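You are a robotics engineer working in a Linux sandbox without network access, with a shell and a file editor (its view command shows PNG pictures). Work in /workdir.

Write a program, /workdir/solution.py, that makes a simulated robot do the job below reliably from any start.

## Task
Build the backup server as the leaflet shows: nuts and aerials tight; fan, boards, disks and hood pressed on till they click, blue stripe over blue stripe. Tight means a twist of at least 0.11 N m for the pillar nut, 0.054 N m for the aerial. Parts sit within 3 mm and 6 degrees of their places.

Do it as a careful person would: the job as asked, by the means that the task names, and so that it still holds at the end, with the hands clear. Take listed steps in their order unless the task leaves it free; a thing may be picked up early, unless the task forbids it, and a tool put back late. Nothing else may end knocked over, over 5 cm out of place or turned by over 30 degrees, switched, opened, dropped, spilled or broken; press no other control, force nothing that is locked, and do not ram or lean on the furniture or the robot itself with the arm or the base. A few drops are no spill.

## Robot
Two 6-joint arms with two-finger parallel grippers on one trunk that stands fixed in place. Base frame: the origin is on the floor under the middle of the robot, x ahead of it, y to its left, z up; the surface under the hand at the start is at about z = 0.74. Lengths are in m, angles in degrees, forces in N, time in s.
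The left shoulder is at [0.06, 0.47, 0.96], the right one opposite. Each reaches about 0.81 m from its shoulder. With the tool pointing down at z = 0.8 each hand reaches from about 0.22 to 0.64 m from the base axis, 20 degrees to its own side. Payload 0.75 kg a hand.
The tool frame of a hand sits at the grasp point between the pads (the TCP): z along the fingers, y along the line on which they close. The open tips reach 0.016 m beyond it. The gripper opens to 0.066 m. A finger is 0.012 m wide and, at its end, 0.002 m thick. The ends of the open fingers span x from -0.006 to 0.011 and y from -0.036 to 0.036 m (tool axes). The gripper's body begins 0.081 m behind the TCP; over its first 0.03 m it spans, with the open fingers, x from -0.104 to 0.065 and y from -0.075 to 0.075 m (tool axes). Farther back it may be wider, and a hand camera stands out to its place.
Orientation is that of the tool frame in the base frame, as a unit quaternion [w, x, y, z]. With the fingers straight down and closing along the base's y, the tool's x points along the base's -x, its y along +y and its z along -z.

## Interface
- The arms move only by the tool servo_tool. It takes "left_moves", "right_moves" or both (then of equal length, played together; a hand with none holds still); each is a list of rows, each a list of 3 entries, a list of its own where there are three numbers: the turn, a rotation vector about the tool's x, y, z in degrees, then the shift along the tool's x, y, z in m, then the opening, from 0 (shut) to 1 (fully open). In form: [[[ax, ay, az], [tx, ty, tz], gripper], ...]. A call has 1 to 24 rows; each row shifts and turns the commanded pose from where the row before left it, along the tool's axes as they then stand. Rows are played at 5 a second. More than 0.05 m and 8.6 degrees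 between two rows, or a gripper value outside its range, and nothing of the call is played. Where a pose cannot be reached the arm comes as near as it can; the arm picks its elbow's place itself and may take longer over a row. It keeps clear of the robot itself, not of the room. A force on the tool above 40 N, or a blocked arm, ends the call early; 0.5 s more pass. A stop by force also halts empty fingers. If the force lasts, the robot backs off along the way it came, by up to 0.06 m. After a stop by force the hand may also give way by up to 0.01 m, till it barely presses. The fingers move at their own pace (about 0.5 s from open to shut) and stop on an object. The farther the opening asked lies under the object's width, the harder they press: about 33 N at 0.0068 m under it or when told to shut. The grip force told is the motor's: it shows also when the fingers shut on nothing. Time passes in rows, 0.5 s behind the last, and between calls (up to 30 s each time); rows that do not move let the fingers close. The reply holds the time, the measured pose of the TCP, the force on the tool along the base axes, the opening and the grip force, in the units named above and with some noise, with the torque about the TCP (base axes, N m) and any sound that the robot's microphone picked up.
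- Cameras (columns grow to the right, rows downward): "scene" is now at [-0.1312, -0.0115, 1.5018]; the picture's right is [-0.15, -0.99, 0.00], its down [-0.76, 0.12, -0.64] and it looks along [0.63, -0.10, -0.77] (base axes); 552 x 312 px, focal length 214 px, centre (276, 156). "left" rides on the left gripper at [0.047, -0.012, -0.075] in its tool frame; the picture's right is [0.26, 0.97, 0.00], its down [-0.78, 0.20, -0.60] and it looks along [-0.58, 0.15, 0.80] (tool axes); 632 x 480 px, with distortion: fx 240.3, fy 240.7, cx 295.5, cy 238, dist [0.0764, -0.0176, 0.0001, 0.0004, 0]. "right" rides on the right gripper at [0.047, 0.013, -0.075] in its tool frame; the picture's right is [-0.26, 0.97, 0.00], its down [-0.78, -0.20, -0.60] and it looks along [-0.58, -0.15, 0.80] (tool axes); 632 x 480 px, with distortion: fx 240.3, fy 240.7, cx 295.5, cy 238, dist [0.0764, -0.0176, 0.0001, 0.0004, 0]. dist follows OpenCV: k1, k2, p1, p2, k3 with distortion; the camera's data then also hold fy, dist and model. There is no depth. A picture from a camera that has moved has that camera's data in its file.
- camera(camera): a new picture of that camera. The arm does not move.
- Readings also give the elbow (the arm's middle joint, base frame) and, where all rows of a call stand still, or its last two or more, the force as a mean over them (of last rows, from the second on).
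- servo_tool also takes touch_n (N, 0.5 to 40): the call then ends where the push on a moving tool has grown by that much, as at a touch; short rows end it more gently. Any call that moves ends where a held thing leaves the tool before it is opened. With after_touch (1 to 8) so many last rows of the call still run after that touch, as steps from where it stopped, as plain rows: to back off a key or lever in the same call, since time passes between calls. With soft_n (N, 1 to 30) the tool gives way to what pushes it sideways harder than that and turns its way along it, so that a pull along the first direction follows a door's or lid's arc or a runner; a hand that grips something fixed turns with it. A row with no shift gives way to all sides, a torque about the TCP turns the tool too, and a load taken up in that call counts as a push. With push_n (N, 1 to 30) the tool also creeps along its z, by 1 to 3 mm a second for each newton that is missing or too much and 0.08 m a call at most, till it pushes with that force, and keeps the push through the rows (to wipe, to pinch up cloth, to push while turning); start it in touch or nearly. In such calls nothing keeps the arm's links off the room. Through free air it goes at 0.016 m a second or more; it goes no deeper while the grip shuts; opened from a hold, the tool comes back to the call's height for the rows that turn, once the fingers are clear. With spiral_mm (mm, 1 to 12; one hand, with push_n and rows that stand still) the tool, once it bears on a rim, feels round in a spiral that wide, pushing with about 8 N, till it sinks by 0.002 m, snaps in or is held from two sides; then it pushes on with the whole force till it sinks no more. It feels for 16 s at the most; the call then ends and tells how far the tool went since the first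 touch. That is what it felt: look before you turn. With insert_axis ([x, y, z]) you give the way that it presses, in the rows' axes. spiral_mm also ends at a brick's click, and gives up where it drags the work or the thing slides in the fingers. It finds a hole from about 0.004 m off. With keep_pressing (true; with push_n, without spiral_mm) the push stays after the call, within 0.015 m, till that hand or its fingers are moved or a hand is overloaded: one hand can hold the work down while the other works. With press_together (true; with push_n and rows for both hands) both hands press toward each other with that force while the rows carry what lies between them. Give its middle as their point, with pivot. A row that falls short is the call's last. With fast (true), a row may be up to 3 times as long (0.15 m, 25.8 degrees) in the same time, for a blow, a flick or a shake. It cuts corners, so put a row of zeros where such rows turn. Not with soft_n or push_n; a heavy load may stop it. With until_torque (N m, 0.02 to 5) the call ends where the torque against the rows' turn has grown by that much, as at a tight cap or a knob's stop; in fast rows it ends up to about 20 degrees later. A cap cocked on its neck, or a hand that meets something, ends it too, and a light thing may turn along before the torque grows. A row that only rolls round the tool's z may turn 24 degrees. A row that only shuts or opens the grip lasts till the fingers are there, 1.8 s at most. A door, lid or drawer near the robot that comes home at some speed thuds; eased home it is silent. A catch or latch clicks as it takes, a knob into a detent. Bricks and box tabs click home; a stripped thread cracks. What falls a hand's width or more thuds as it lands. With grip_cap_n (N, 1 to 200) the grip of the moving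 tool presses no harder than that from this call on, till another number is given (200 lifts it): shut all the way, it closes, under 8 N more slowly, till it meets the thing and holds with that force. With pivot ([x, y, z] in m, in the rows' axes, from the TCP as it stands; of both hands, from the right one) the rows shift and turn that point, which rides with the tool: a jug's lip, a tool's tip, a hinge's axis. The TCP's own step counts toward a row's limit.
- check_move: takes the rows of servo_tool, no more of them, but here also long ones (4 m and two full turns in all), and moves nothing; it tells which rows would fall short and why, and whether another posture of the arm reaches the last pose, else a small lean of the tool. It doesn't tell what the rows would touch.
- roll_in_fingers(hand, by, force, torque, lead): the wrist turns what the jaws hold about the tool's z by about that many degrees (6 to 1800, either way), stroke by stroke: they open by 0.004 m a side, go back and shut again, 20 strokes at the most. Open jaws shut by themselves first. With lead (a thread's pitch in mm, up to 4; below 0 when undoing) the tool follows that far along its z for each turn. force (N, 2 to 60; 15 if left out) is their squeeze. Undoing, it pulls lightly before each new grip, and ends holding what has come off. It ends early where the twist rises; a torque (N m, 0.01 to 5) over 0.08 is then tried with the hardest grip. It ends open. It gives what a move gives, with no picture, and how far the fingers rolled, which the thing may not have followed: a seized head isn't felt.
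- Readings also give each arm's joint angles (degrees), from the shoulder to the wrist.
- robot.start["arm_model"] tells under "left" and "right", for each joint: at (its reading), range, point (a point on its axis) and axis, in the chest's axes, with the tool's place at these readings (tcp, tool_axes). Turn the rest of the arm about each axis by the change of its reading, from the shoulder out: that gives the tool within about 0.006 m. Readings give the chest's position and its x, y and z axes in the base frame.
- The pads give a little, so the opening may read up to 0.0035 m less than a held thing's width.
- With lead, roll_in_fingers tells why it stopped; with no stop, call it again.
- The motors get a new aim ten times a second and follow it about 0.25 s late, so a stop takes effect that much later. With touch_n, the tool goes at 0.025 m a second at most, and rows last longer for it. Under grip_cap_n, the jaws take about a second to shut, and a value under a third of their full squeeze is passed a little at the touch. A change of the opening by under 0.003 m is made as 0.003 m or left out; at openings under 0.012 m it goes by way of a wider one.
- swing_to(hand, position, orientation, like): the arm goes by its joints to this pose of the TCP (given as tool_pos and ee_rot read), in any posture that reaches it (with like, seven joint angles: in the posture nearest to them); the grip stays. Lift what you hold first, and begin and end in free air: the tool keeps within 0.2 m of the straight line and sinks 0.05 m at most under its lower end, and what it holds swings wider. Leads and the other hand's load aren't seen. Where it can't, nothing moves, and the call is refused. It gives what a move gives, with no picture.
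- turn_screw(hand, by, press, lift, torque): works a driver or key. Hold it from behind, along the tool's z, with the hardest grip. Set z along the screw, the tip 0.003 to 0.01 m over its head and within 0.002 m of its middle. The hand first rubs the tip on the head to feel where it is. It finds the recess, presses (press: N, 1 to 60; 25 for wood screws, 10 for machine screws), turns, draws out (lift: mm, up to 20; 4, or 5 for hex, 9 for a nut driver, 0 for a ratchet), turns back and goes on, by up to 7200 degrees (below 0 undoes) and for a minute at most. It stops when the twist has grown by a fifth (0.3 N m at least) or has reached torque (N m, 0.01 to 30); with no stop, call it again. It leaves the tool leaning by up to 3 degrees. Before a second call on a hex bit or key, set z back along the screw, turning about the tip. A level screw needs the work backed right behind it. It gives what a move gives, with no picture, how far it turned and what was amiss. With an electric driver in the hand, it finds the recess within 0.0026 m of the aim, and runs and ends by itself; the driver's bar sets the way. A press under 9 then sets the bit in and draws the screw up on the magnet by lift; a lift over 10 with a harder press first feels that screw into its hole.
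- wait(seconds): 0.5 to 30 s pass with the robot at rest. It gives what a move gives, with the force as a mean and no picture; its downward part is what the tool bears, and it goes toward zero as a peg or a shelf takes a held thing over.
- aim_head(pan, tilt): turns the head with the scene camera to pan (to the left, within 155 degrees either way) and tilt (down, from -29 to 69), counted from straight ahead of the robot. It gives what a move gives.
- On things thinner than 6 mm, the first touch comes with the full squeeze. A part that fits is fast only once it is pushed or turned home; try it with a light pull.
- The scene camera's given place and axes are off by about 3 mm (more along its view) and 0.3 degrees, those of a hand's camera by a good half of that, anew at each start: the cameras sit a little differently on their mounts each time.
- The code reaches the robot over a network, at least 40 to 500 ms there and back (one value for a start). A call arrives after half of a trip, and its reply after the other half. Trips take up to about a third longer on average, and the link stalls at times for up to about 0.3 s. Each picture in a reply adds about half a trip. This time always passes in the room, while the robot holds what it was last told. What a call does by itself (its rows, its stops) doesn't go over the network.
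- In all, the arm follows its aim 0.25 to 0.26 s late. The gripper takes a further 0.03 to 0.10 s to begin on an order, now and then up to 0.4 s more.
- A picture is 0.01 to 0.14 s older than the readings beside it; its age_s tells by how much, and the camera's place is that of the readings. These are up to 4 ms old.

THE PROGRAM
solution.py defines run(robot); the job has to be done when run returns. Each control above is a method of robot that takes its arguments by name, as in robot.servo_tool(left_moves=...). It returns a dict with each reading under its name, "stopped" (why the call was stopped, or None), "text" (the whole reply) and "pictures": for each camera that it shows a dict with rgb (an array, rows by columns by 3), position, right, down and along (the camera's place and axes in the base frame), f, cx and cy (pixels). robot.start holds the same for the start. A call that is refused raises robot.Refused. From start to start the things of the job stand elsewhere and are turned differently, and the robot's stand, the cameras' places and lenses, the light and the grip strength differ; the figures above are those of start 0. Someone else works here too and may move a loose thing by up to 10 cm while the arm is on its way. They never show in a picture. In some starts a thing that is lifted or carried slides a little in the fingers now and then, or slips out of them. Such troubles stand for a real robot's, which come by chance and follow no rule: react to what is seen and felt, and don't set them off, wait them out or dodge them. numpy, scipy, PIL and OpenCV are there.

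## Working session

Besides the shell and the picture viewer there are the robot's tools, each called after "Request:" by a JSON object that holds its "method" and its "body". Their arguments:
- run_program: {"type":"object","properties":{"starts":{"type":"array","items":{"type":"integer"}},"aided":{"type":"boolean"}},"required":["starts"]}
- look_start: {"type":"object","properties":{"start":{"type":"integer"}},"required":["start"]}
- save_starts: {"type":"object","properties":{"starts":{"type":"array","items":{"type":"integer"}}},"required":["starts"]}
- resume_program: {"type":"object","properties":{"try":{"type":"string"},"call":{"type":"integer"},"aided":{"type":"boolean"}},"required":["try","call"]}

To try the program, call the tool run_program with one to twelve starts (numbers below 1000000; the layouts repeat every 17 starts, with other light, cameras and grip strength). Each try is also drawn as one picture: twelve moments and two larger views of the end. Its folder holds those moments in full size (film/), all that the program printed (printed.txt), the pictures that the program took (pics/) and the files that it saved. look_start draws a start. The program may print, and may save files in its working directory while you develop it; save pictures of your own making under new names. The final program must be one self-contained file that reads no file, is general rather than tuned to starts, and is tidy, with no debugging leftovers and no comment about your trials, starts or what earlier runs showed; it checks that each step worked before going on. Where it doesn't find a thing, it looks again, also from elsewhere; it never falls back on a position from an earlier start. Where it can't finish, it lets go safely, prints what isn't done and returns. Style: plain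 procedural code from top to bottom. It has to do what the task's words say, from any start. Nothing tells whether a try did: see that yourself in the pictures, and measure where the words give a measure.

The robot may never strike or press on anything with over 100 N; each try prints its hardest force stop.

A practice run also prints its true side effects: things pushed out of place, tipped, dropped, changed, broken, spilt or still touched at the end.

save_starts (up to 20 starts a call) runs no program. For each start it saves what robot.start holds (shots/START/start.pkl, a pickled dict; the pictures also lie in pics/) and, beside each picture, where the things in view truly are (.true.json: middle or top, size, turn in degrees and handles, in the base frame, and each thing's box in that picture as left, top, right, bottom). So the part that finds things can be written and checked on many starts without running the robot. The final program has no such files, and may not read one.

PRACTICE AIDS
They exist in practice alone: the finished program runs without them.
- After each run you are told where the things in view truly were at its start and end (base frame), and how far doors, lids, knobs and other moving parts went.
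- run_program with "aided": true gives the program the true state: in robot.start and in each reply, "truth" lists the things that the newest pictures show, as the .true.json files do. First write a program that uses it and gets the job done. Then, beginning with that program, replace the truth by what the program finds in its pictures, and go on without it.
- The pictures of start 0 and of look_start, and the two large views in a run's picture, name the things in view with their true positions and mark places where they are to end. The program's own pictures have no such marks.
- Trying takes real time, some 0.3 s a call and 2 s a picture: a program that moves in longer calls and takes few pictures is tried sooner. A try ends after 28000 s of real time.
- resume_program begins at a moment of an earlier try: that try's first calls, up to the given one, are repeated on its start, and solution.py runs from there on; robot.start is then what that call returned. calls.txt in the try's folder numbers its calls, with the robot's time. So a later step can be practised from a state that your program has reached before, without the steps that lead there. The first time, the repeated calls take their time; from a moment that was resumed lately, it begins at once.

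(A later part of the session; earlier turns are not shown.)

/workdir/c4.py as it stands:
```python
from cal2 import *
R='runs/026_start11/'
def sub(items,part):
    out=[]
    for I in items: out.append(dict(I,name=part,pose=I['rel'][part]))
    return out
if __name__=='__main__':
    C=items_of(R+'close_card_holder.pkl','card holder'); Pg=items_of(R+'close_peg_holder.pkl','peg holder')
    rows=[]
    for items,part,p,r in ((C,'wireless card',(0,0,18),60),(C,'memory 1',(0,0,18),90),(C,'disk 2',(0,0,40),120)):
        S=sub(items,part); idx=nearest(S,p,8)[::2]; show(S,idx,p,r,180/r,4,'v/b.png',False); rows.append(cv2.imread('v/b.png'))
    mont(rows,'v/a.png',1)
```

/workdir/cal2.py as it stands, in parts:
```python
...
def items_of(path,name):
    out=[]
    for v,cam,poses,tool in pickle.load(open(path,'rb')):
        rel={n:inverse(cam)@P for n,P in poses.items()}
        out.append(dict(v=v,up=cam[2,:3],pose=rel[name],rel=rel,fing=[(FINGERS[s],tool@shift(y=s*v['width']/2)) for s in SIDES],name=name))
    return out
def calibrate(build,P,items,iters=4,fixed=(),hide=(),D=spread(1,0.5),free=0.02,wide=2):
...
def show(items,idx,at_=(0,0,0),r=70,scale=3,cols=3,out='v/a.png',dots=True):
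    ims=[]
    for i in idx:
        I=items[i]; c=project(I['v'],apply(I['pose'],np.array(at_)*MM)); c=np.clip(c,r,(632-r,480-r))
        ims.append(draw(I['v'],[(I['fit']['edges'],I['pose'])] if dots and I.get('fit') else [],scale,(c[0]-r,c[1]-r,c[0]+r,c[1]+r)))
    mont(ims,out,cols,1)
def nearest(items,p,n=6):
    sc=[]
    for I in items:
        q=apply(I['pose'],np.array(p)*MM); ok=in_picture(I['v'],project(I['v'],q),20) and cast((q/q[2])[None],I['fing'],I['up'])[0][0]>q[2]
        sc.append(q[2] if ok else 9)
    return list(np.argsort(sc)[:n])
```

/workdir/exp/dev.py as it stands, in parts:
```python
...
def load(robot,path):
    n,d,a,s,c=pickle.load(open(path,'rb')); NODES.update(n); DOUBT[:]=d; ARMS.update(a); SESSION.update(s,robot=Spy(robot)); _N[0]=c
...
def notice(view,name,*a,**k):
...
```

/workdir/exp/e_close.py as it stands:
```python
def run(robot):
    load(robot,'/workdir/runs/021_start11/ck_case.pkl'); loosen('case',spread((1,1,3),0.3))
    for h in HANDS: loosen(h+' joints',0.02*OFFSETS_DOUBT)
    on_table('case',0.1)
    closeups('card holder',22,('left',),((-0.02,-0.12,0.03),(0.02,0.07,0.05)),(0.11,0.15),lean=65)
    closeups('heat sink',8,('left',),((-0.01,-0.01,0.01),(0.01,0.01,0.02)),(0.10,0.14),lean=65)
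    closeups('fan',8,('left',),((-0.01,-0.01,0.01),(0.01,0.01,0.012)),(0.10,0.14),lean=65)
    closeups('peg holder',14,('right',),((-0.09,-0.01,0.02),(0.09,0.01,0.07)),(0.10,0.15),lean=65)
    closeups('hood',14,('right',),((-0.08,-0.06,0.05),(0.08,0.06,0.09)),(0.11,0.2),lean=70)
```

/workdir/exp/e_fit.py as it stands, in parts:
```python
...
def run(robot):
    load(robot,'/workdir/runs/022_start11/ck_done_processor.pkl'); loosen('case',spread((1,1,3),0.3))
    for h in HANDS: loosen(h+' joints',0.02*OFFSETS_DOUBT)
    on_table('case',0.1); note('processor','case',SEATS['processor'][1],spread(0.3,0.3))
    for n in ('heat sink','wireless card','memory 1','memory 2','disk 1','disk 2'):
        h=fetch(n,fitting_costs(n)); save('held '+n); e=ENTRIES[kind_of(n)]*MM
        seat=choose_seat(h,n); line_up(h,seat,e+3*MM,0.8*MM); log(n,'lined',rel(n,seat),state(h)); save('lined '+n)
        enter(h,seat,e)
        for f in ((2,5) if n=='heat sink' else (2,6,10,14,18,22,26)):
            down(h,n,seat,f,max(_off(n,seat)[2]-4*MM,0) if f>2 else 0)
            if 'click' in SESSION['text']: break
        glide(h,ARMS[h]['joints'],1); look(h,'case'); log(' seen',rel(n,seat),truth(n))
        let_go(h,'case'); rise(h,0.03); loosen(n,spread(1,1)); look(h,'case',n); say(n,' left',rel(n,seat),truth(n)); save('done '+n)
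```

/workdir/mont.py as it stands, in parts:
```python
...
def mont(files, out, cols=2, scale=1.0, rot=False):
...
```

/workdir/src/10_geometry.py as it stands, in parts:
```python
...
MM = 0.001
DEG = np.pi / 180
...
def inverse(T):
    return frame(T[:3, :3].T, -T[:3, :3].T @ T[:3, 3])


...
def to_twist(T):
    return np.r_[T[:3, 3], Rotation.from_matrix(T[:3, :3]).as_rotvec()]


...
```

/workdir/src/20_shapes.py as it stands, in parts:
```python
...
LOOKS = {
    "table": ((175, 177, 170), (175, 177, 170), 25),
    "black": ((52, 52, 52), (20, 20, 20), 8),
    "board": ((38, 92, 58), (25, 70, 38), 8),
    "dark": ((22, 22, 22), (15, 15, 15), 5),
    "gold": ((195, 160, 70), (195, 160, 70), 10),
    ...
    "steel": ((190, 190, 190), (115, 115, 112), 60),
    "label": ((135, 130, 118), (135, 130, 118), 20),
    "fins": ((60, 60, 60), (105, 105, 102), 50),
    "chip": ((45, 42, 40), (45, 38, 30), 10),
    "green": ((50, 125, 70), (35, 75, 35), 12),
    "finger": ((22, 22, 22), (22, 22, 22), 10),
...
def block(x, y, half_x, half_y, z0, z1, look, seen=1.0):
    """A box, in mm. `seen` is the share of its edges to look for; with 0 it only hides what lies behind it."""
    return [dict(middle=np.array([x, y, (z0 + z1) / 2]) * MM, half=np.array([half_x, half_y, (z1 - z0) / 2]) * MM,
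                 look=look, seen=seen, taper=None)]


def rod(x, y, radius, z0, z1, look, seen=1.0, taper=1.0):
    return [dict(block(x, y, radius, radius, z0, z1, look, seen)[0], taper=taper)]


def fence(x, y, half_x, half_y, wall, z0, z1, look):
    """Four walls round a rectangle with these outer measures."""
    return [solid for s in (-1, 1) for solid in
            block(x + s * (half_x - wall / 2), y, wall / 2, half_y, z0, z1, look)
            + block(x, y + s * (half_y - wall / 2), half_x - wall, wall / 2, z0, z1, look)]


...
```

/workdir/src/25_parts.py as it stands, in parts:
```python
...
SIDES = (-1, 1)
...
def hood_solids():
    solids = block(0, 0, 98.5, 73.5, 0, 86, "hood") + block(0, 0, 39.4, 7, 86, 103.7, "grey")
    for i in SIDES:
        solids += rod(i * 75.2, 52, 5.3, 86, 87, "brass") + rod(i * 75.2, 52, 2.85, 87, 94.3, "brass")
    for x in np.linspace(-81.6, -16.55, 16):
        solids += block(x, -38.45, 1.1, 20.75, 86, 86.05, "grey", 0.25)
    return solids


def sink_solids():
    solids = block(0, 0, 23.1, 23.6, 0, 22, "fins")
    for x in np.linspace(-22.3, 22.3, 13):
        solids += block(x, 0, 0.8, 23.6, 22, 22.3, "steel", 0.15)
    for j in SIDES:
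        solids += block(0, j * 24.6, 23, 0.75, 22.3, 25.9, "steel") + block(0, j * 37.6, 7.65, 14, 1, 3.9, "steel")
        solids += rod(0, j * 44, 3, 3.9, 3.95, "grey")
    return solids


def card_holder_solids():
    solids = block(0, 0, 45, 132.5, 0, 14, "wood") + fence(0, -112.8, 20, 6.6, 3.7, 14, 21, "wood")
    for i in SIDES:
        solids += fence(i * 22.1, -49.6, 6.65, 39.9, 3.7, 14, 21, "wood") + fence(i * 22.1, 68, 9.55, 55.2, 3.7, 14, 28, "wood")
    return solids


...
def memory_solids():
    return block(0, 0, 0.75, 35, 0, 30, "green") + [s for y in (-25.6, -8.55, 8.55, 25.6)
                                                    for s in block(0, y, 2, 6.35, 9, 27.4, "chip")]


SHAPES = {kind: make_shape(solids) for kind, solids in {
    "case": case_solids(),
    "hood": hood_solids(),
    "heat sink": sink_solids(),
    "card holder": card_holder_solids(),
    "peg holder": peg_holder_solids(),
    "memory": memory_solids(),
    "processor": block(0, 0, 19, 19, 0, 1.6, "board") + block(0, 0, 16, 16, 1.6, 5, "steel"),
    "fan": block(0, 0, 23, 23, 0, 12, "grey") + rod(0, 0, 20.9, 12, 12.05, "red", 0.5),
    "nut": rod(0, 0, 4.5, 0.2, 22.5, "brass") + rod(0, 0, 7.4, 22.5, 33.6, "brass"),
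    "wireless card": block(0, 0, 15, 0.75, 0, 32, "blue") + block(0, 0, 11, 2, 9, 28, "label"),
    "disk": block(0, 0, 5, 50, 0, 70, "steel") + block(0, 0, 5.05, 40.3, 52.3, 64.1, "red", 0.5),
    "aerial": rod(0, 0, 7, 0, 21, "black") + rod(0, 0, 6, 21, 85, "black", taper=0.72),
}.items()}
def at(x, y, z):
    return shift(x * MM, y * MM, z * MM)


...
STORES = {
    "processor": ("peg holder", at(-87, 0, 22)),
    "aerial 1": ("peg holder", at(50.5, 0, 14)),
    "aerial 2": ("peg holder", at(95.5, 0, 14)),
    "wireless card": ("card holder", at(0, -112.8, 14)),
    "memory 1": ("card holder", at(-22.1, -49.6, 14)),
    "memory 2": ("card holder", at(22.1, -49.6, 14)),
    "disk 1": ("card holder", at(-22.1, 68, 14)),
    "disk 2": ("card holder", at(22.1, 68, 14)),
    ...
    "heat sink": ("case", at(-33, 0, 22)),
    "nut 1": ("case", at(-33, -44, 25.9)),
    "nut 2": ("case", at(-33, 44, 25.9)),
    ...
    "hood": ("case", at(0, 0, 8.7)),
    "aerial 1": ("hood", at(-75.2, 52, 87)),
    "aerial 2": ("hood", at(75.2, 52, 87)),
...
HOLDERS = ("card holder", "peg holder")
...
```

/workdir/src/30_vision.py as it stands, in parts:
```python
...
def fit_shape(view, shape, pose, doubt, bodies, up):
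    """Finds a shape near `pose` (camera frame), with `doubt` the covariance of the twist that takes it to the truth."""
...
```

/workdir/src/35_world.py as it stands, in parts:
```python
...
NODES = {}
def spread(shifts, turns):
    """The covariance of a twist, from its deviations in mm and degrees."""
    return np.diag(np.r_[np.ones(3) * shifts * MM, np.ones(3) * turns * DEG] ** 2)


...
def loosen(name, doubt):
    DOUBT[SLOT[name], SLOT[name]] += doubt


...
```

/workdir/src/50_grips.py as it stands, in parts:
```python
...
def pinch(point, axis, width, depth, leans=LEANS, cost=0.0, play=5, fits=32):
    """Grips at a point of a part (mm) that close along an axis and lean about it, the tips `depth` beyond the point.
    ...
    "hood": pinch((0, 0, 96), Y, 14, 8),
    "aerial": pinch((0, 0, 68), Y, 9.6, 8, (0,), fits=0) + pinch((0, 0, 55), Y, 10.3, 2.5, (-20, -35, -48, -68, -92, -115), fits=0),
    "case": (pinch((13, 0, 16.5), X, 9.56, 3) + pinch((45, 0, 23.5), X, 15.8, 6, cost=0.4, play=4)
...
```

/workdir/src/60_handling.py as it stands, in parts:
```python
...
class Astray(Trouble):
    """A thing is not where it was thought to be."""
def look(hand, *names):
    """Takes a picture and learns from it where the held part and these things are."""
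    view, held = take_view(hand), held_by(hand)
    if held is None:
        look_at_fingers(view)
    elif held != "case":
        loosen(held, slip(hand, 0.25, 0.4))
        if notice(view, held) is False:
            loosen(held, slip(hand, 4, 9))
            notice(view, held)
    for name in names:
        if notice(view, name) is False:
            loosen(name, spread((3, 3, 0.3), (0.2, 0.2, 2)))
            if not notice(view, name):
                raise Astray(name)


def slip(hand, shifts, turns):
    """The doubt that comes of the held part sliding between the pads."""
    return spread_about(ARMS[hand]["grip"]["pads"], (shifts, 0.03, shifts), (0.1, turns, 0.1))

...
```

View /workdir/v/a.png

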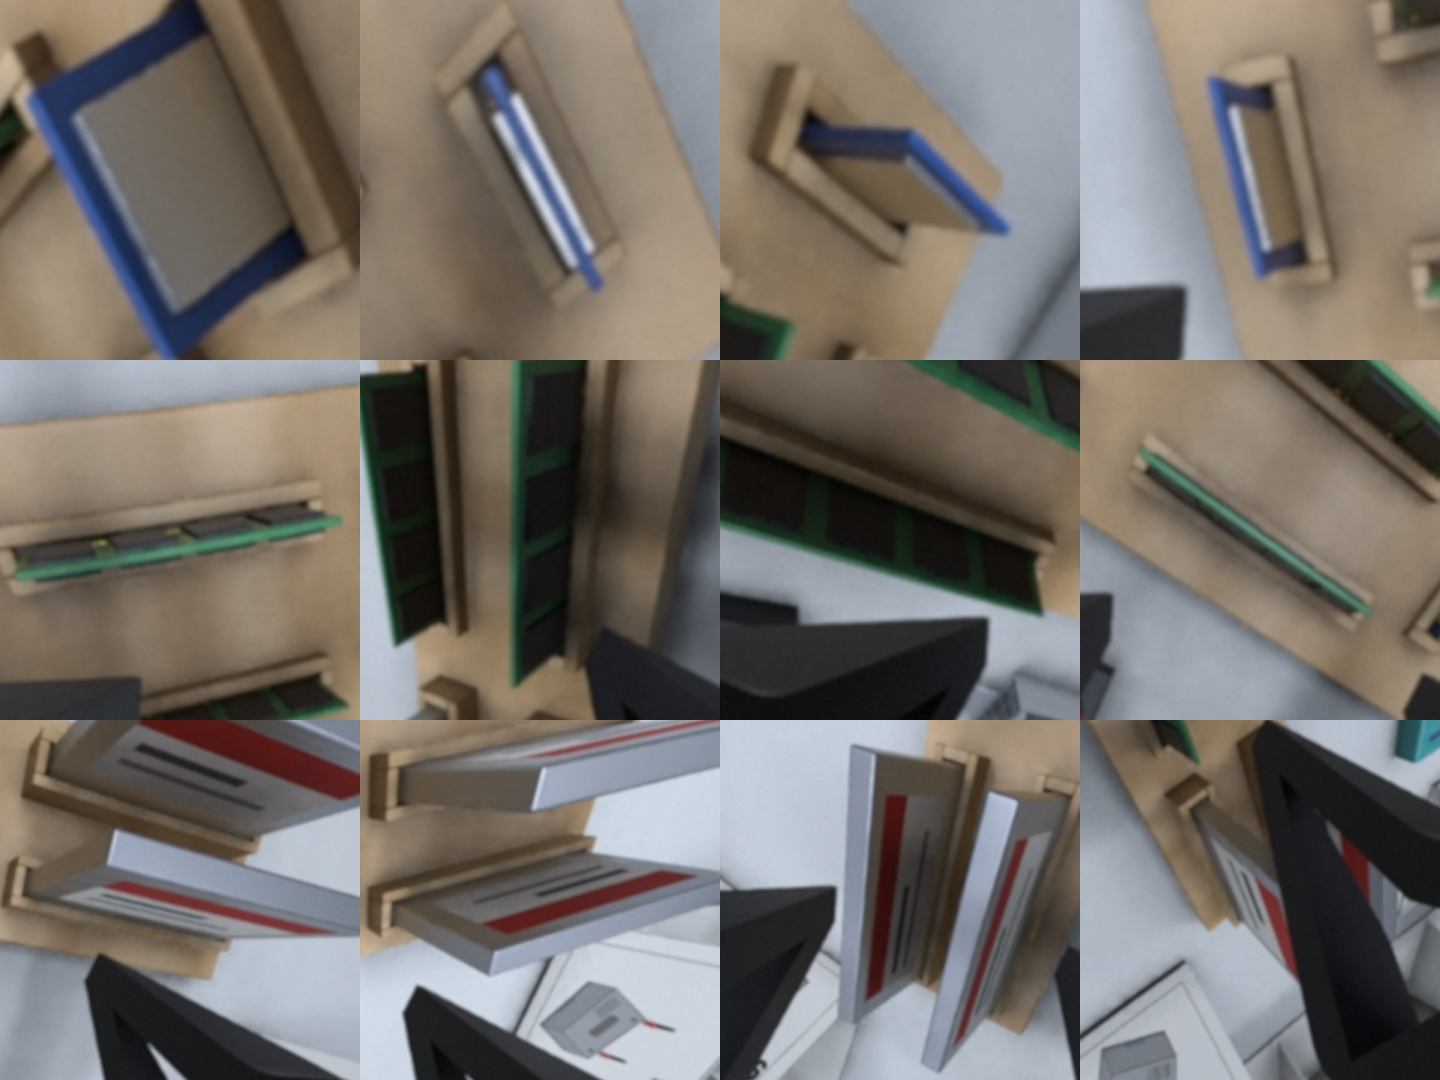

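```bash
cd /workdir; cat > c5.py <<'EOF'
from c4 import *
C=items_of(R+'close_card_holder.pkl','card holder'); Pg=items_of(R+'close_peg_holder.pkl','peg holder')
LOOKS['blue2']=((70,100,170),(30,45,90),8); LOOKS['green']=((62,135,90),(25,70,38),12)
def holder(p):
    s=block(0,0,45,132.5,0,p['z'],'wood')+fence(0,p['wy'],p['wa'],p['wb'],p['t'],p['z'],p['z1'],'wood')
    for i in SIDES: s+=fence(i*p['x'],p['my'],p['wb'],p['mb'],p['t'],p['z'],p['z1'],'wood')+fence(i*p['x'],p['dy'],p['da'],p['db'],p['t'],p['z'],p['z2'],'wood')
    return s
calibrate(holder,dict(z=14,wy=-112.8,wa=20,wb=6.6,t=3.7,z1=21,x=22.1,my=-49.6,mb=39.9,dy=68,da=9.55,db=55.2,z2=28),C,3,fixed=('z',))
def follow(items,part):
    S=sub(items,part)
    for I,J in zip(S,items): I['pose']=J['pose']@STORES[part][1]
    return S
def report(S,items,part):
    T=np.array([to_twist(inverse(J['pose']@STORES[part][1])@I['pose']) for I,J in zip(S,items) if I.get('fit') and I['fit']['share']>0.4 and len(I['fit']['edges']['points'])>60])/np.repeat([MM,DEG],3)
    print(part,len(T),'offset',np.median(T,0).round(2),'sd',T.std(0).round(2))
W=follow(C,'wireless card'); calibrate(lambda p:block(0,0,15,p['t'],0,32,'blue2')+block(0,0,p['a'],p['b'],p['z0'],p['z1'],'steel'),dict(t=.8,a=11,b=2,z0=6,z1=28),W,3,D=spread(0.5,0.5),free=1); report(W,C,'wireless card')
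M=follow(C,'memory 1'); calibrate(lambda p:block(0,0,p['t'],35,0,30,'green')+[s for y in (-p['y2'],-p['y1'],p['y1'],p['y2']) for s in block(0,y,p['b'],p['a'],p['z0'],p['z1'],'chip')],dict(t=.8,y1=8.55,y2=25.6,a=6.35,b=2,z0=9,z1=27.4),M,3,D=spread(0.5,0.5),free=1); report(M,C,'memory 1')
K=follow(C,'disk 2'); calibrate(lambda p:block(0,0,5,50,0,70,'steel')+block(0,0,5.05,p['a'],p['z0'],p['z1'],'red',.5),dict(a=40.3,z0=52.3,z1=64.1),K,2,D=spread(0.5,0.5),free=1); report(K,C,'disk 2')
calibrate(lambda p:block(0,0,115,25,0,p['z'],'wood'),dict(z=14),Pg,1)
Pr=follow(Pg,'processor'); calibrate(lambda p:block(0,0,19,19,0,p['z0'],'board')+block(0,0,p['a'],p['a'],p['z0'],p['z1'],'steel'),dict(z0=1.6,a=16,z1=5),Pr,3,D=spread(0.5,0.5),free=1); report(Pr,Pg,'processor')
A=follow(Pg,'aerial 1')
for I in A: I['fit']=fit_shape(I['v'],SHAPES['aerial'],I['pose'],spread(1,1),I['fing'],I['up'])
report(A,Pg,'aerial 1')
H=items_of(R+'close_hood.pkl','hood')
rows=[]
for S,p,r in ((Pr,(0,0,3),70),(A,(0,0,45),110),(H,(-75,52,88),50)):
    show(S,nearest(S,p,4),p,r,180/r,4,'v/b.png',S is not H); rows.append(cv2.imread('v/b.png'))
mont(rows,'v/a.png',1)
EOF
python3 c5.py | grep -v "^[01] "
```

```text
2 22 / 22 share 0.641 step 0.06
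{'z': 14, 'wy': -112.61, 'wa': 19.97, 'wb': 6.57, 't': 4.07, 'z1': 20.57, 'x': 22.22, 'my': -49.23, 'mb': 40.17, 'dy': 68.28, 'da': 9.52, 'db': 55.12, 'z2': 27.24}
loose {}
2 16 / 22 share 0.659 step 0.43
{'t': 0.8, 'a': 11.21, 'b': 1.78, 'z0': 6.79, 'z1': 28.51}
loose {'z0': 0.64}
wireless card 13 offset [-0.03  0.1  -0.35  0.1  -0.    0.01] sd [0.11 0.25 0.26 0.2  0.17 0.34]
2 21 / 22 share 0.633 step 0.02
{'t': 0.87, 'y1': 8.57, 'y2': 25.74, 'a': 6.44, 'b': 2.23, 'z0': 7.23, 'z1': 26.85}
loose {'z1': 0.2}
memory 1 21 offset [ 0.16  0.21 -0.63 -0.15 -1.22  0.07] sd [0.58 0.44 0.6  0.33 1.01 0.22]
{'a': 40.52, 'z0': 52.73, 'z1': 64.04}
loose {'a': 0.21}
disk 2 9 offset [-0.17  0.55 -1.18 -0.36  0.24 -0.05] sd [0.35 0.21 0.63 0.37 0.36 0.43]
{'z': 14.64}
loose {'z': 0.81}
2 10 / 14 share 0.682 step 0.39
{'z0': 0.79, 'a': 16.07, 'z1': 4.15}
loose {'z0': 0.21, 'z1': 0.18}
processor 8 offset [-0.41  0.04 -1.18 -0.42  0.17  0.08] sd [1.34 0.34 0.94 0.43 0.46 0.2 ]
aerial 1 9 offset [0. 0. 0. 0. 0. 0.] sd [0. 0. 0. 0. 0. 0.]
```

View /workdir/v/a.png

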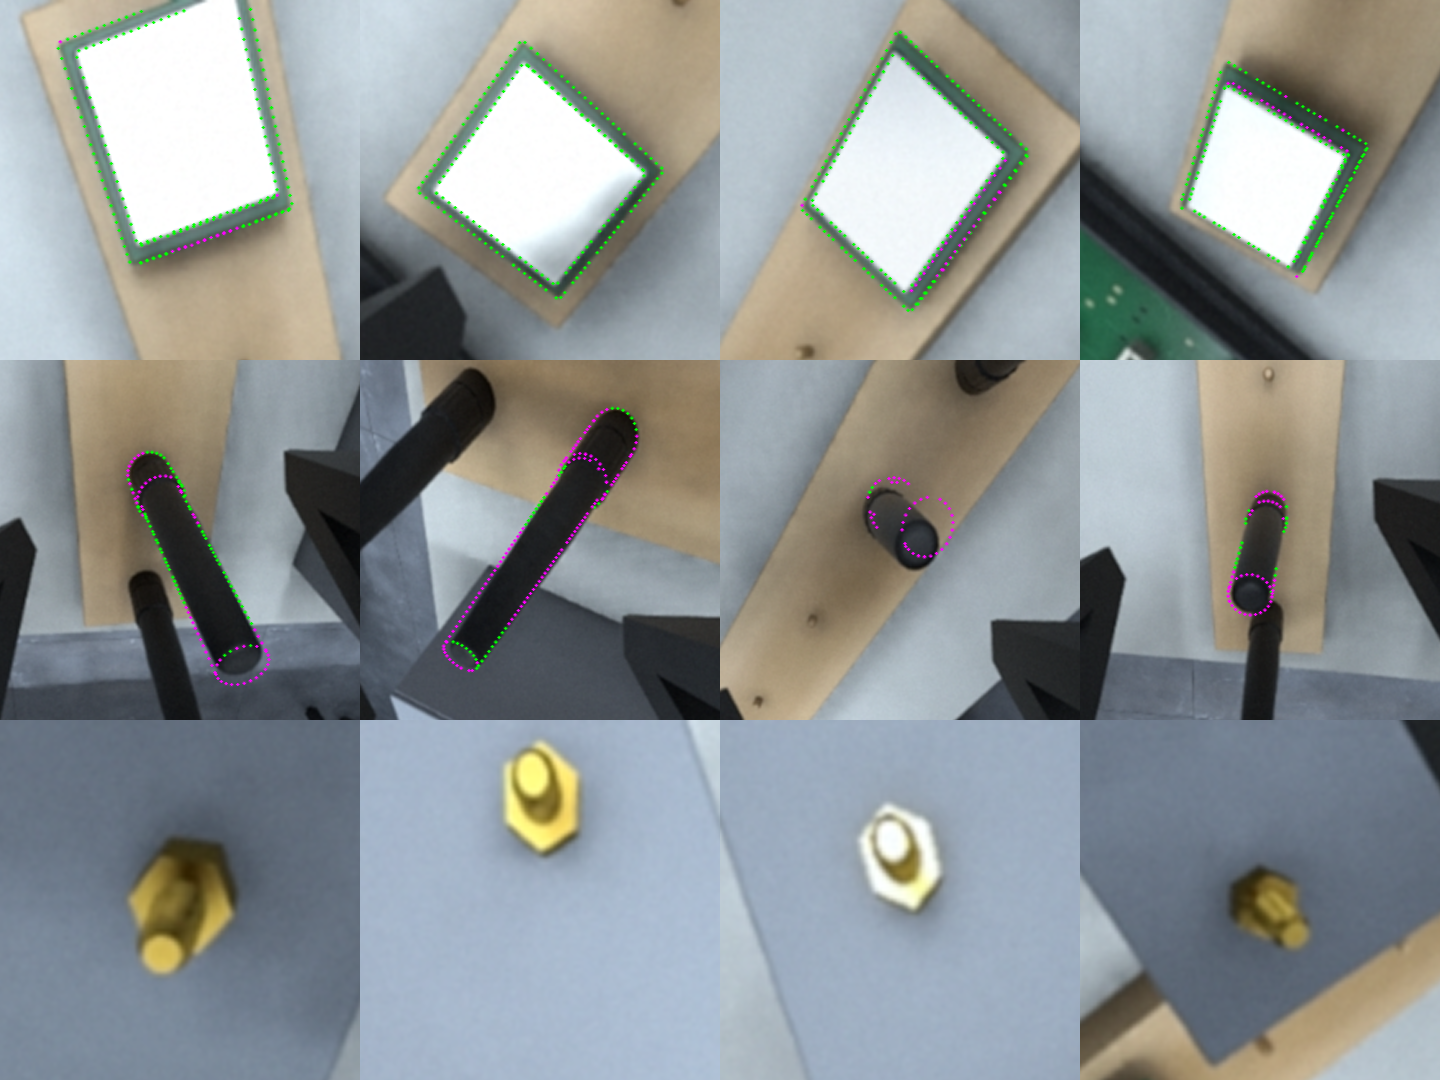

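```bash
cd /workdir; cat > c6.py <<'EOF'
from c4 import *
Pg=items_of(R+'close_peg_holder.pkl','peg holder')
LOOKS['lid']=((205,205,205),(40,80,52),30)
def follow(items,part):
    S=sub(items,part)
    for I,J in zip(S,items): I['pose']=J['rel']['peg holder']@STORES[part][1]
    return S
def report(S,part):
    T=np.array([to_twist(inverse(I['rel']['peg holder']@STORES[part][1])@I['pose']) for I in S if I.get('fit') and I['fit']['share']>0.4 and len(I['fit']['edges']['points'])>60])/np.repeat([MM,DEG],3)
    print(part,len(T),'offset',np.median(T,0).round(2),'sd',T.std(0).round(2))
Pr=follow(Pg,'processor'); calibrate(lambda p:block(0,0,19,19,0,p['z0'],'board')+block(0,0,p['a'],p['a'],p['z0'],p['z1'],'lid'),dict(z0=2,a=16,z1=5),Pr,4,D=spread(0.5,0.3),free=1); report(Pr,'processor')
A=follow(Pg,'aerial 1')+follow(Pg,'aerial 2')
for tp in (0.66,0.72,0.8):
    calibrate(lambda p:rod(0,0,p['r0'],0,p['z0'],'black')+rod(0,0,p['r1'],p['z0'],p['z1'],'black',taper=tp),dict(r0=7,z0=21,r1=6,z1=85),A,3,D=spread(0.7,0.7),free=1)
report(A[:14],'aerial 1'); report(A[14:],'aerial 2')
H=items_of(R+'close_hood.pkl','hood')
def hood(p):
    s=block(0,0,98.5,73.5,p['z0'],86,'hood')+block(0,0,p['ha'],p['hb'],86,p['hz'],'grey')
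    for i in SIDES: s+=rod(i*p['sx'],p['sy'],p['r0'],86,p['z1'],'brass',0.4)+rod(i*p['sx'],p['sy'],p['r1'],p['z1'],p['z2'],'brass')
    for x in np.linspace(p['v0'],p['v1'],16): s+=block(x,p['vy'],p['va'],p['vb'],86,86.05,'grey',0.25)
    return s
calibrate(hood,dict(z0=0,ha=39.4,hb=7,hz=103.7,sx=75.2,sy=52,r0=5.3,z1=88,r1=2.85,z2=95,v0=-81.6,v1=-16.55,vy=-38.45,va=1.1,vb=20.75),H,4)
S=items_of(R+'close_heat_sink.pkl','heat sink')
def sink(p):
    s=block(0,0,p['a'],p['b'],0,p['z'],'fins')
    for x in np.linspace(-p['fx'],p['fx'],13): s+=block(x,0,p['ft'],p['b'],p['z'],p['z']+.3,'steel',0.15)
    for j in SIDES: s+=block(0,j*p['ly'],23,p['lt'],p['l0'],p['l1'],'steel')+block(0,j*37.6,p['ta'],p['tb'],0,p['tz'],'steel')+rod(0,j*44,p['hr'],p['tz'],p['tz']+.05,'grey')
    return s
calibrate(sink,dict(a=23.1,b=23.6,z=22,fx=22.3,ft=.8,ly=24.6,lt=.75,l0=22.3,l1=25.9,ta=7.65,tb=14,tz=3.9,hr=3),S,4)
rows=[]
for S,p,r in ((A,(0,0,45),110),(S,(0,0,12),110),(H,(0,-40,50),230)):
    show(S,nearest(S,p,8)[::2],p,r,180/r,4,'v/b.png'); rows.append(cv2.imread('v/b.png'))
mont(rows,'v/a.png',1)
EOF
python3 c6.py | grep -v "^[01] "
```

```text
2 11 / 14 share 0.765 step 0.04
3 11 / 14 share 0.766 step 0.04
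{'z0': 0.02, 'a': 16.05, 'z1': 4.15}
loose {'z0': 0.16}
processor 8 offset [-0.53  0.03 -1.07 -0.06  0.22  0.07] sd [0.92 0.33 0.89 0.13 0.35 0.13]
2 17 / 28 share 0.676 step 0.1
{'r0': 6.78, 'z0': 20.33, 'r1': 6.21, 'z1': 83.9}
loose {'z0': 0.45, 'z1': 0.23}
2 17 / 28 share 0.623 step 0.13
{'r0': 6.79, 'z0': 20.49, 'r1': 6.02, 'z1': 83.58}
loose {'z0': 0.42, 'z1': 0.23}
2 17 / 28 share 0.54 step 0.12
{'r0': 6.8, 'z0': 20.53, 'r1': 5.86, 'z1': 83.62}
loose {'z0': 0.34, 'z1': 0.24}
aerial 1 7 offset [-0.69  0.05 -0.25 -0.54  0.66  0.  ] sd [0.92 0.28 1.18 0.93 1.25 0.01]
aerial 2 6 offset [ 0.45  0.06 -1.06 -0.09  1.61  0.  ] sd [0.97 0.42 1.75 0.29 0.8  0.  ]
2 14 / 14 share 0.7 step 0.15
3 14 / 14 share 0.701 step 0.07
{'z0': 0.04, 'ha': 39.14, 'hb': 7.12, 'hz': 103.25, 'sx': 75.06, 'sy': 52.0, 'r0': 4.96, 'z1': 88.9, 'r1': 2.69, 'z2': 94.85, 'v0': -81.82, 'v1': -16.75, 'vy': -38.48, 'va': 1.03, 'vb': 20.85}
loose {'z0': 6.71, 'z1': 0.16}
2 8 / 8 share 0.775 step 0.37
3 8 / 8 share 0.8 step 0.61
{'a': 23.28, 'b': 23.86, 'z': 23.27, 'fx': 22.37, 'ft': 0.94, 'ly': 24.69, 'lt': 0.79, 'l0': 23.21, 'l1': 26.94, 'ta': 7.65, 'tb': 13.96, 'tz': 5.08, 'hr': 2.83}
loose {'z': 0.88, 'l0': 0.9, 'l1': 0.89, 'tz': 0.87}
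```

View /workdir/v/a.png

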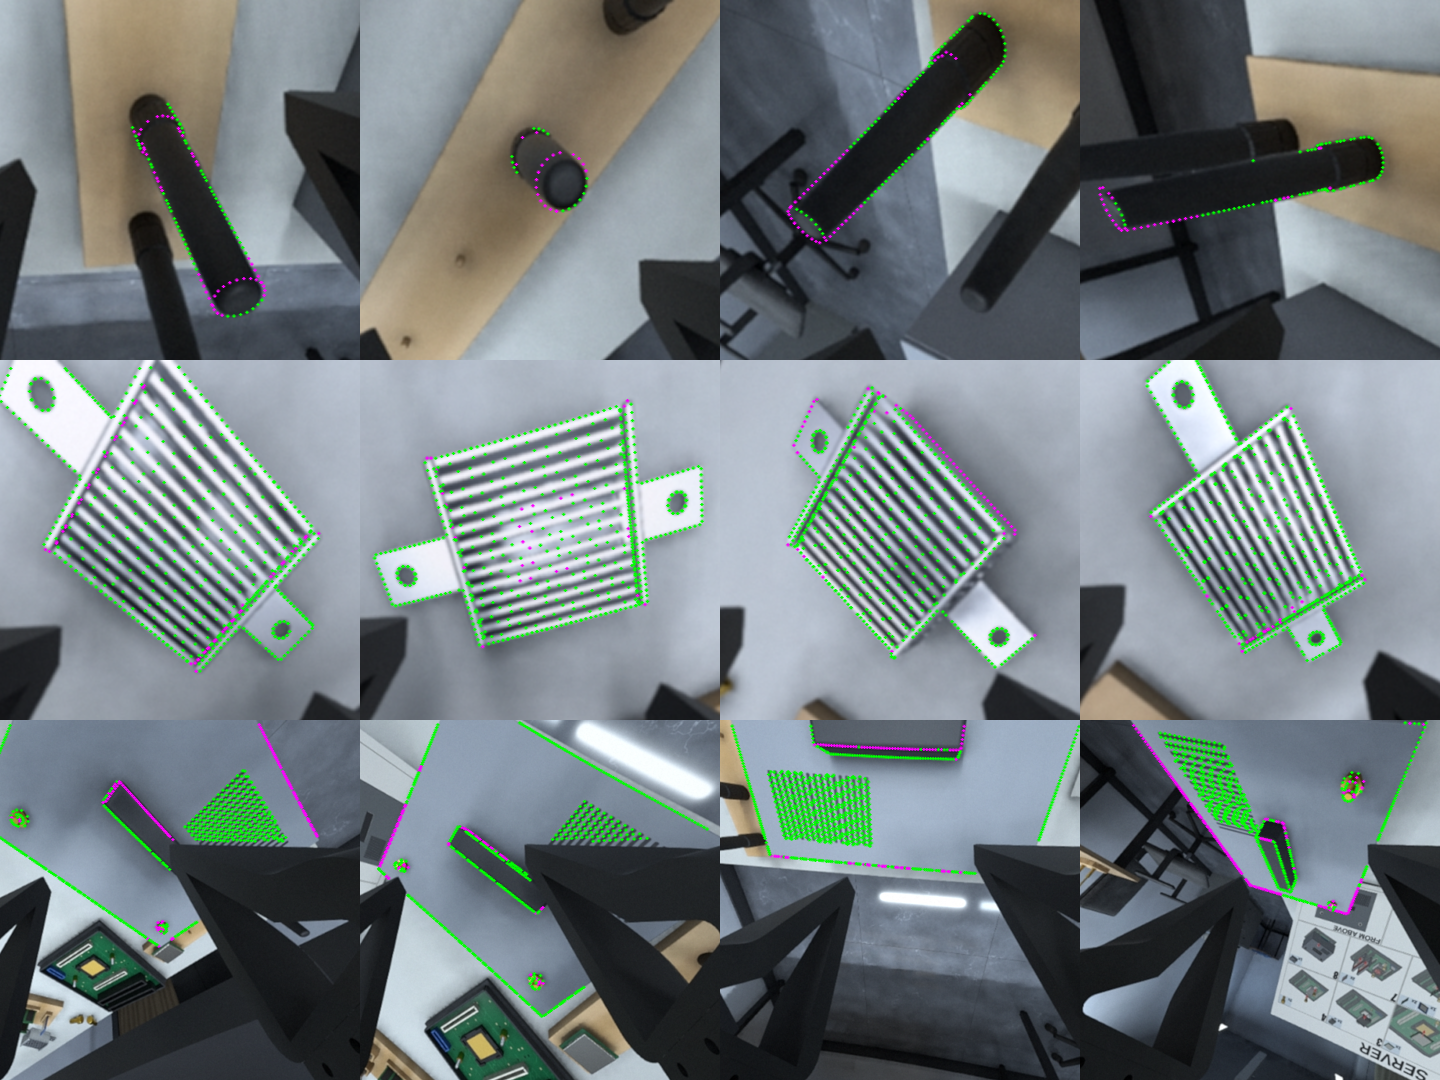

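```bash
cd /workdir; python3 - <<'EOF'
p='/workdir/src/25_parts.py'; s=open(p).read()
def rep(o,n):
    global s
    assert o in s,o
    s=s.replace(o,n)
rep('39.4, 7, 86, 103.7','39.15, 7.1, 86, 103.4')
rep('rod(i * 75.2, 52, 5.3, 86, 87, "brass") + rod(i * 75.2, 52, 2.85, 87, 94.3, "brass")','rod(i * 75, 52, 5, 86, 88.9, "brass", 0.4) + rod(i * 75, 52, 2.7, 88.9, 94.9, "brass")')
rep('np.linspace(-81.6, -16.55, 16)','np.linspace(-81.8, -16.75, 16)'); rep('-38.45, 1.1, 20.75','-38.5, 1.05, 20.85')
rep('75.2, 52, 87','75, 52, 88.9')
rep('23.1, 23.6, 0, 22,','23.2, 23.8, 0, 22,'); rep('0.8, 23.6, 22, 22.3','0.9, 23.8, 22, 22.3'); rep('j * 24.6, 23, 0.75','j * 24.7, 23, 0.8')
rep('14, 1, 3.9, "steel")','14, 0, 4, "steel")'); rep('44, 3, 3.9, 3.95','44, 2.85, 4, 4.05'); rep('44, 25.9','44, 26')
rep('fence(0, -112.8, 20, 6.6, 3.7, 14, 21,','fence(0, -112.6, 20, 6.6, 4, 14, 20.6,')
rep('fence(i * 22.1, -49.6, 6.65, 39.9, 3.7, 14, 21, "wood") + fence(i * 22.1, 68, 9.55, 55.2, 3.7, 14, 28,','fence(i * 22.2, -49.2, 6.6, 40.15, 4, 14, 20.6, "wood") + fence(i * 22.2, 68.3, 9.5, 55.1, 4, 14, 27.3,')
rep('at(0, -112.8, 14)','at(0, -112.5, 13.6)'); rep('22.1, -49.6, 14','22.2, -49.1, 13.6'); rep('22.1, 68, 14','22.2, 68.5, 13.4'); rep('at(-87, 0, 22)','at(-87.3, 0, 21.2)')
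rep('block(0, 0, 0.75, 35, 0, 30, "green")','block(0, 0, 0.85, 35, 0, 30, "green")'); rep('(-25.6, -8.55, 8.55, 25.6)','(-25.7, -8.57, 8.57, 25.7)'); rep('2, 6.35, 9, 27.4','2.1, 6.45, 7.2, 26.9')
rep('0, 1.6, "board") + block(0, 0, 16, 16, 1.6, 5, "steel")','0.4, 1, "board") + block(0, 0, 16, 16, 1, 4.7, "lid")')
rep('block(0, 0, 15, 0.75, 0, 32, "blue") + block(0, 0, 11, 2, 9, 28, "label")','block(0, 0, 15, 0.8, 0, 32, "azure") + block(0, 0, 11.2, 1.8, 7, 28.5, "steel")')
rep('40.3, 52.3, 64.1','40.5, 52.7, 64.1')
rep('rod(0, 0, 7, 0, 21, "black") + rod(0, 0, 6, 21, 85, "black", taper=0.72)','rod(0, 0, 6.8, 0, 20.5, "black") + rod(0, 0, 6.25, 20.5, 84.3, "black", taper=0.63)')
open(p,'w').write(s)
p='/workdir/src/20_shapes.py'; s=open(p).read()
rep('    "label": ((135, 130, 118), (135, 130, 118), 20),','    "lid": ((205, 205, 205), (40, 80, 52), 30),\n    "azure": ((70, 100, 170), (30, 45, 90), 8),')
rep('((50, 125, 70), (35, 75, 35), 12)','((62, 135, 90), (25, 70, 38), 12)')
open(p,'w').write(s)
p='/workdir/src/60_handling.py'; s=open(p).read()
rep('''    for name in names:
        if notice(view, name) is False:
            loosen(name, spread((3, 3, 0.3), (0.2, 0.2, 2)))
            if not notice(view, name):
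                raise Astray(name)
''','''    for name in names:
        stored = NODES[name]["parent"] in HOLDERS and name in STORES
        base = NODES[name]["parent"] if stored else name
        if notice(view, base) is False:
            loosen(base, spread((3, 3, 0.3), (0.2, 0.2, 2)))
            if not notice(view, base):
                raise Astray(base)
        if stored:
            notice(view, name)
''')
open(p,'w').write(s)
p='/workdir/src/50_grips.py'; s=open(p).read()
rep('pinch((0, 0, 68), Y, 9.6, 8','pinch((0, 0, 68), Y, 9.3, 8'); rep('Y, 10.3, 2.5','Y, 10, 2.5')
open(p,'w').write(s)
p='/workdir/exp/e_fit.py'; s=open(p).read()
a=s.index("    load(robot"); b=s.index("    for n in ('heat")
s=s[:a]+"    load(robot,'/workdir/runs/025_start11/ck_done_heat_sink.pkl')\n"+s[b:].replace("'heat sink','wire","'wire")
open(p,'w').write(s)
EOF
python3 build.py exp/dev.py exp/e_fit.py
```

```text
(no output)
```

Request:
{"method": "resume_program", "body": {"try": "025_start11", "call": 202, "aided": true}}

```text
start 11: the program crashed; ended at 723 s after 165 calls; force stops 0; side effects: none; picture: runs/027_start11/film.png
truly, at the start (base frame, m): server case middle [0.526, 0.024, 0.757], turned -92.0 degrees; processor middle [0.3, -0.076, 0.764], turned -87.0 degrees; heat sink middle [0.3, 0.107, 0.753], turned -88.0 degrees; pillar nut middle [0.272, 0.22, 0.747], turned 148.0 degrees; pillar nut middle [0.237, 0.202, 0.747], turned -156.0 degrees; cooling fan middle [0.311, -0.007, 0.746], turned -86.0 degrees; memory module middle [0.401, 0.262, 0.769], turned -79.0 degrees; memory module middle [0.41, 0.219, 0.769], turned -79.0 degrees; wireless card middle [0.344, 0.228, 0.77], turned -79.0 degrees; hard disk middle [0.516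, 0.285, 0.789], turned -79.0 degrees; hard disk middle [0.525, 0.241, 0.789], turned -79.0 degrees; server hood middle [0.48, -0.185, 0.792], turned -1.0 degrees; aerial middle [0.308, -0.213, 0.796], turned -87.0 degrees; aerial middle [0.31, -0.258, 0.796], turned -87.0 degrees; slotted holder middle [0.454, 0.25, 0.754], turned -79.0 degrees; peg holder middle [0.305, -0.163, 0.751], turned -87.0 degrees
truly, at the end (base frame, m): server case middle [0.331, 0.042, 0.757], turned 171.0 degrees; heat sink middle [0.365, 0.036, 0.775], turned -9.0 degrees; cooling fan middle [0.425, 0.356, 0.746], turned -165.0 degrees; memory module middle [0.41, 0.029, 0.767], turned 171.0 degrees; memory module middle [0.318, 0.044, 0.767], turned 171.0 degrees; hard disk middle [0.516, 0.284, 0.789], turned -79.0 degrees; hard disk middle [0.525, 0.241, 0.789], turned -79.0 degrees; server hood middle [0.48, -0.185, 0.792], turned -1.0 degrees; aerial middle [0.308, -0.213, 0.796], turned -87.0 degrees; aerial middle [0.31, -0.258, 0.796], turned -87.0 degrees; slotted holder middle [0.454, 0.25, 0.754], turned -79.0 degrees; usb hub middle [0.505, 0.43, 0.748], turned 5.0 degrees; webcam middle [0.375, 0.425, 0.749], turned -6.0 degrees; brown pizza box inner wall middle [0.435, 0.524, 0.741], turned to -0.0 degrees (shut 90.0, open 0.0); brown pizza box wall top middle [0.435, 0.552, 0.741], turned to -0.0 degrees (shut 90.0, open 0.0); brown pizza box right front ear middle [0.542, 0.581, 0.741], turned to -0.0 degrees (shut 90.0, open 0.0)
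truly, parts that move: brown pizza box left front ear turns from 90 (shut) to 0 (open) degrees: -0 at the start, -0 to -0 on the way, -0 at the end; brown pizza box inner wall turns from 90 (shut) to 0 (open) degrees: -0 at the start, -0 to -0 on the way, -0 at the end; brown pizza box wall top turns from 90 (shut) to 0 (open) degrees: -0 at the start, -0 to -0 on the way, -0 at the end; brown pizza box right front ear turns from 90 (shut) to 0 (open) degrees: -0 at the start, -0 to -0 on the way, -0 at the end
wireless card  left [ 5.9  1.  16.3 -1.6 -1.1  0.7] true [0.409, 0.085, 0.768] yaw 171.0 tilt 0 est-true [-3. -4. 17.]
memory 1  left [-0.2  0.1 -1.   1.1 -1.9  0.3] true [0.41, 0.029, 0.767] yaw 171.0 tilt 2 est-true [ 4. -3. -0.]
memory 2  left [ 0.6  0.6 -0.9  0.1 -0.3  0.1] true [0.318, 0.044, 0.767] yaw 171.0 tilt 1 est-true [ 4. -3. -0.]
Traceback (most recent call last):
  File "solution.py", line 1890, in run
    h=fetch(n,fitting_costs(n)); save('held '+n); e=ENTRIES[kind_of(n)]*MM
  File "solution.py", line 1725, in fetch
    pick(hand, name, stance, grip)
    ~~~~^^^^^^^^^^^^^^^^^^^^^^^^^^
  File "solution.py", line 1859, in g
    log(fname,*[d(x) for x in a]); t=time.time(); r=f(*a,**k)
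                                                    ~^^^^^^^^
  File "solution.py", line 1639, in pick
    look(hand, name)
    ~~~~^^^^^^^^^^^^
  File "solution.py", line 1605, in look
    raise Astray(base)
<run_path>.Astray: card holder
```

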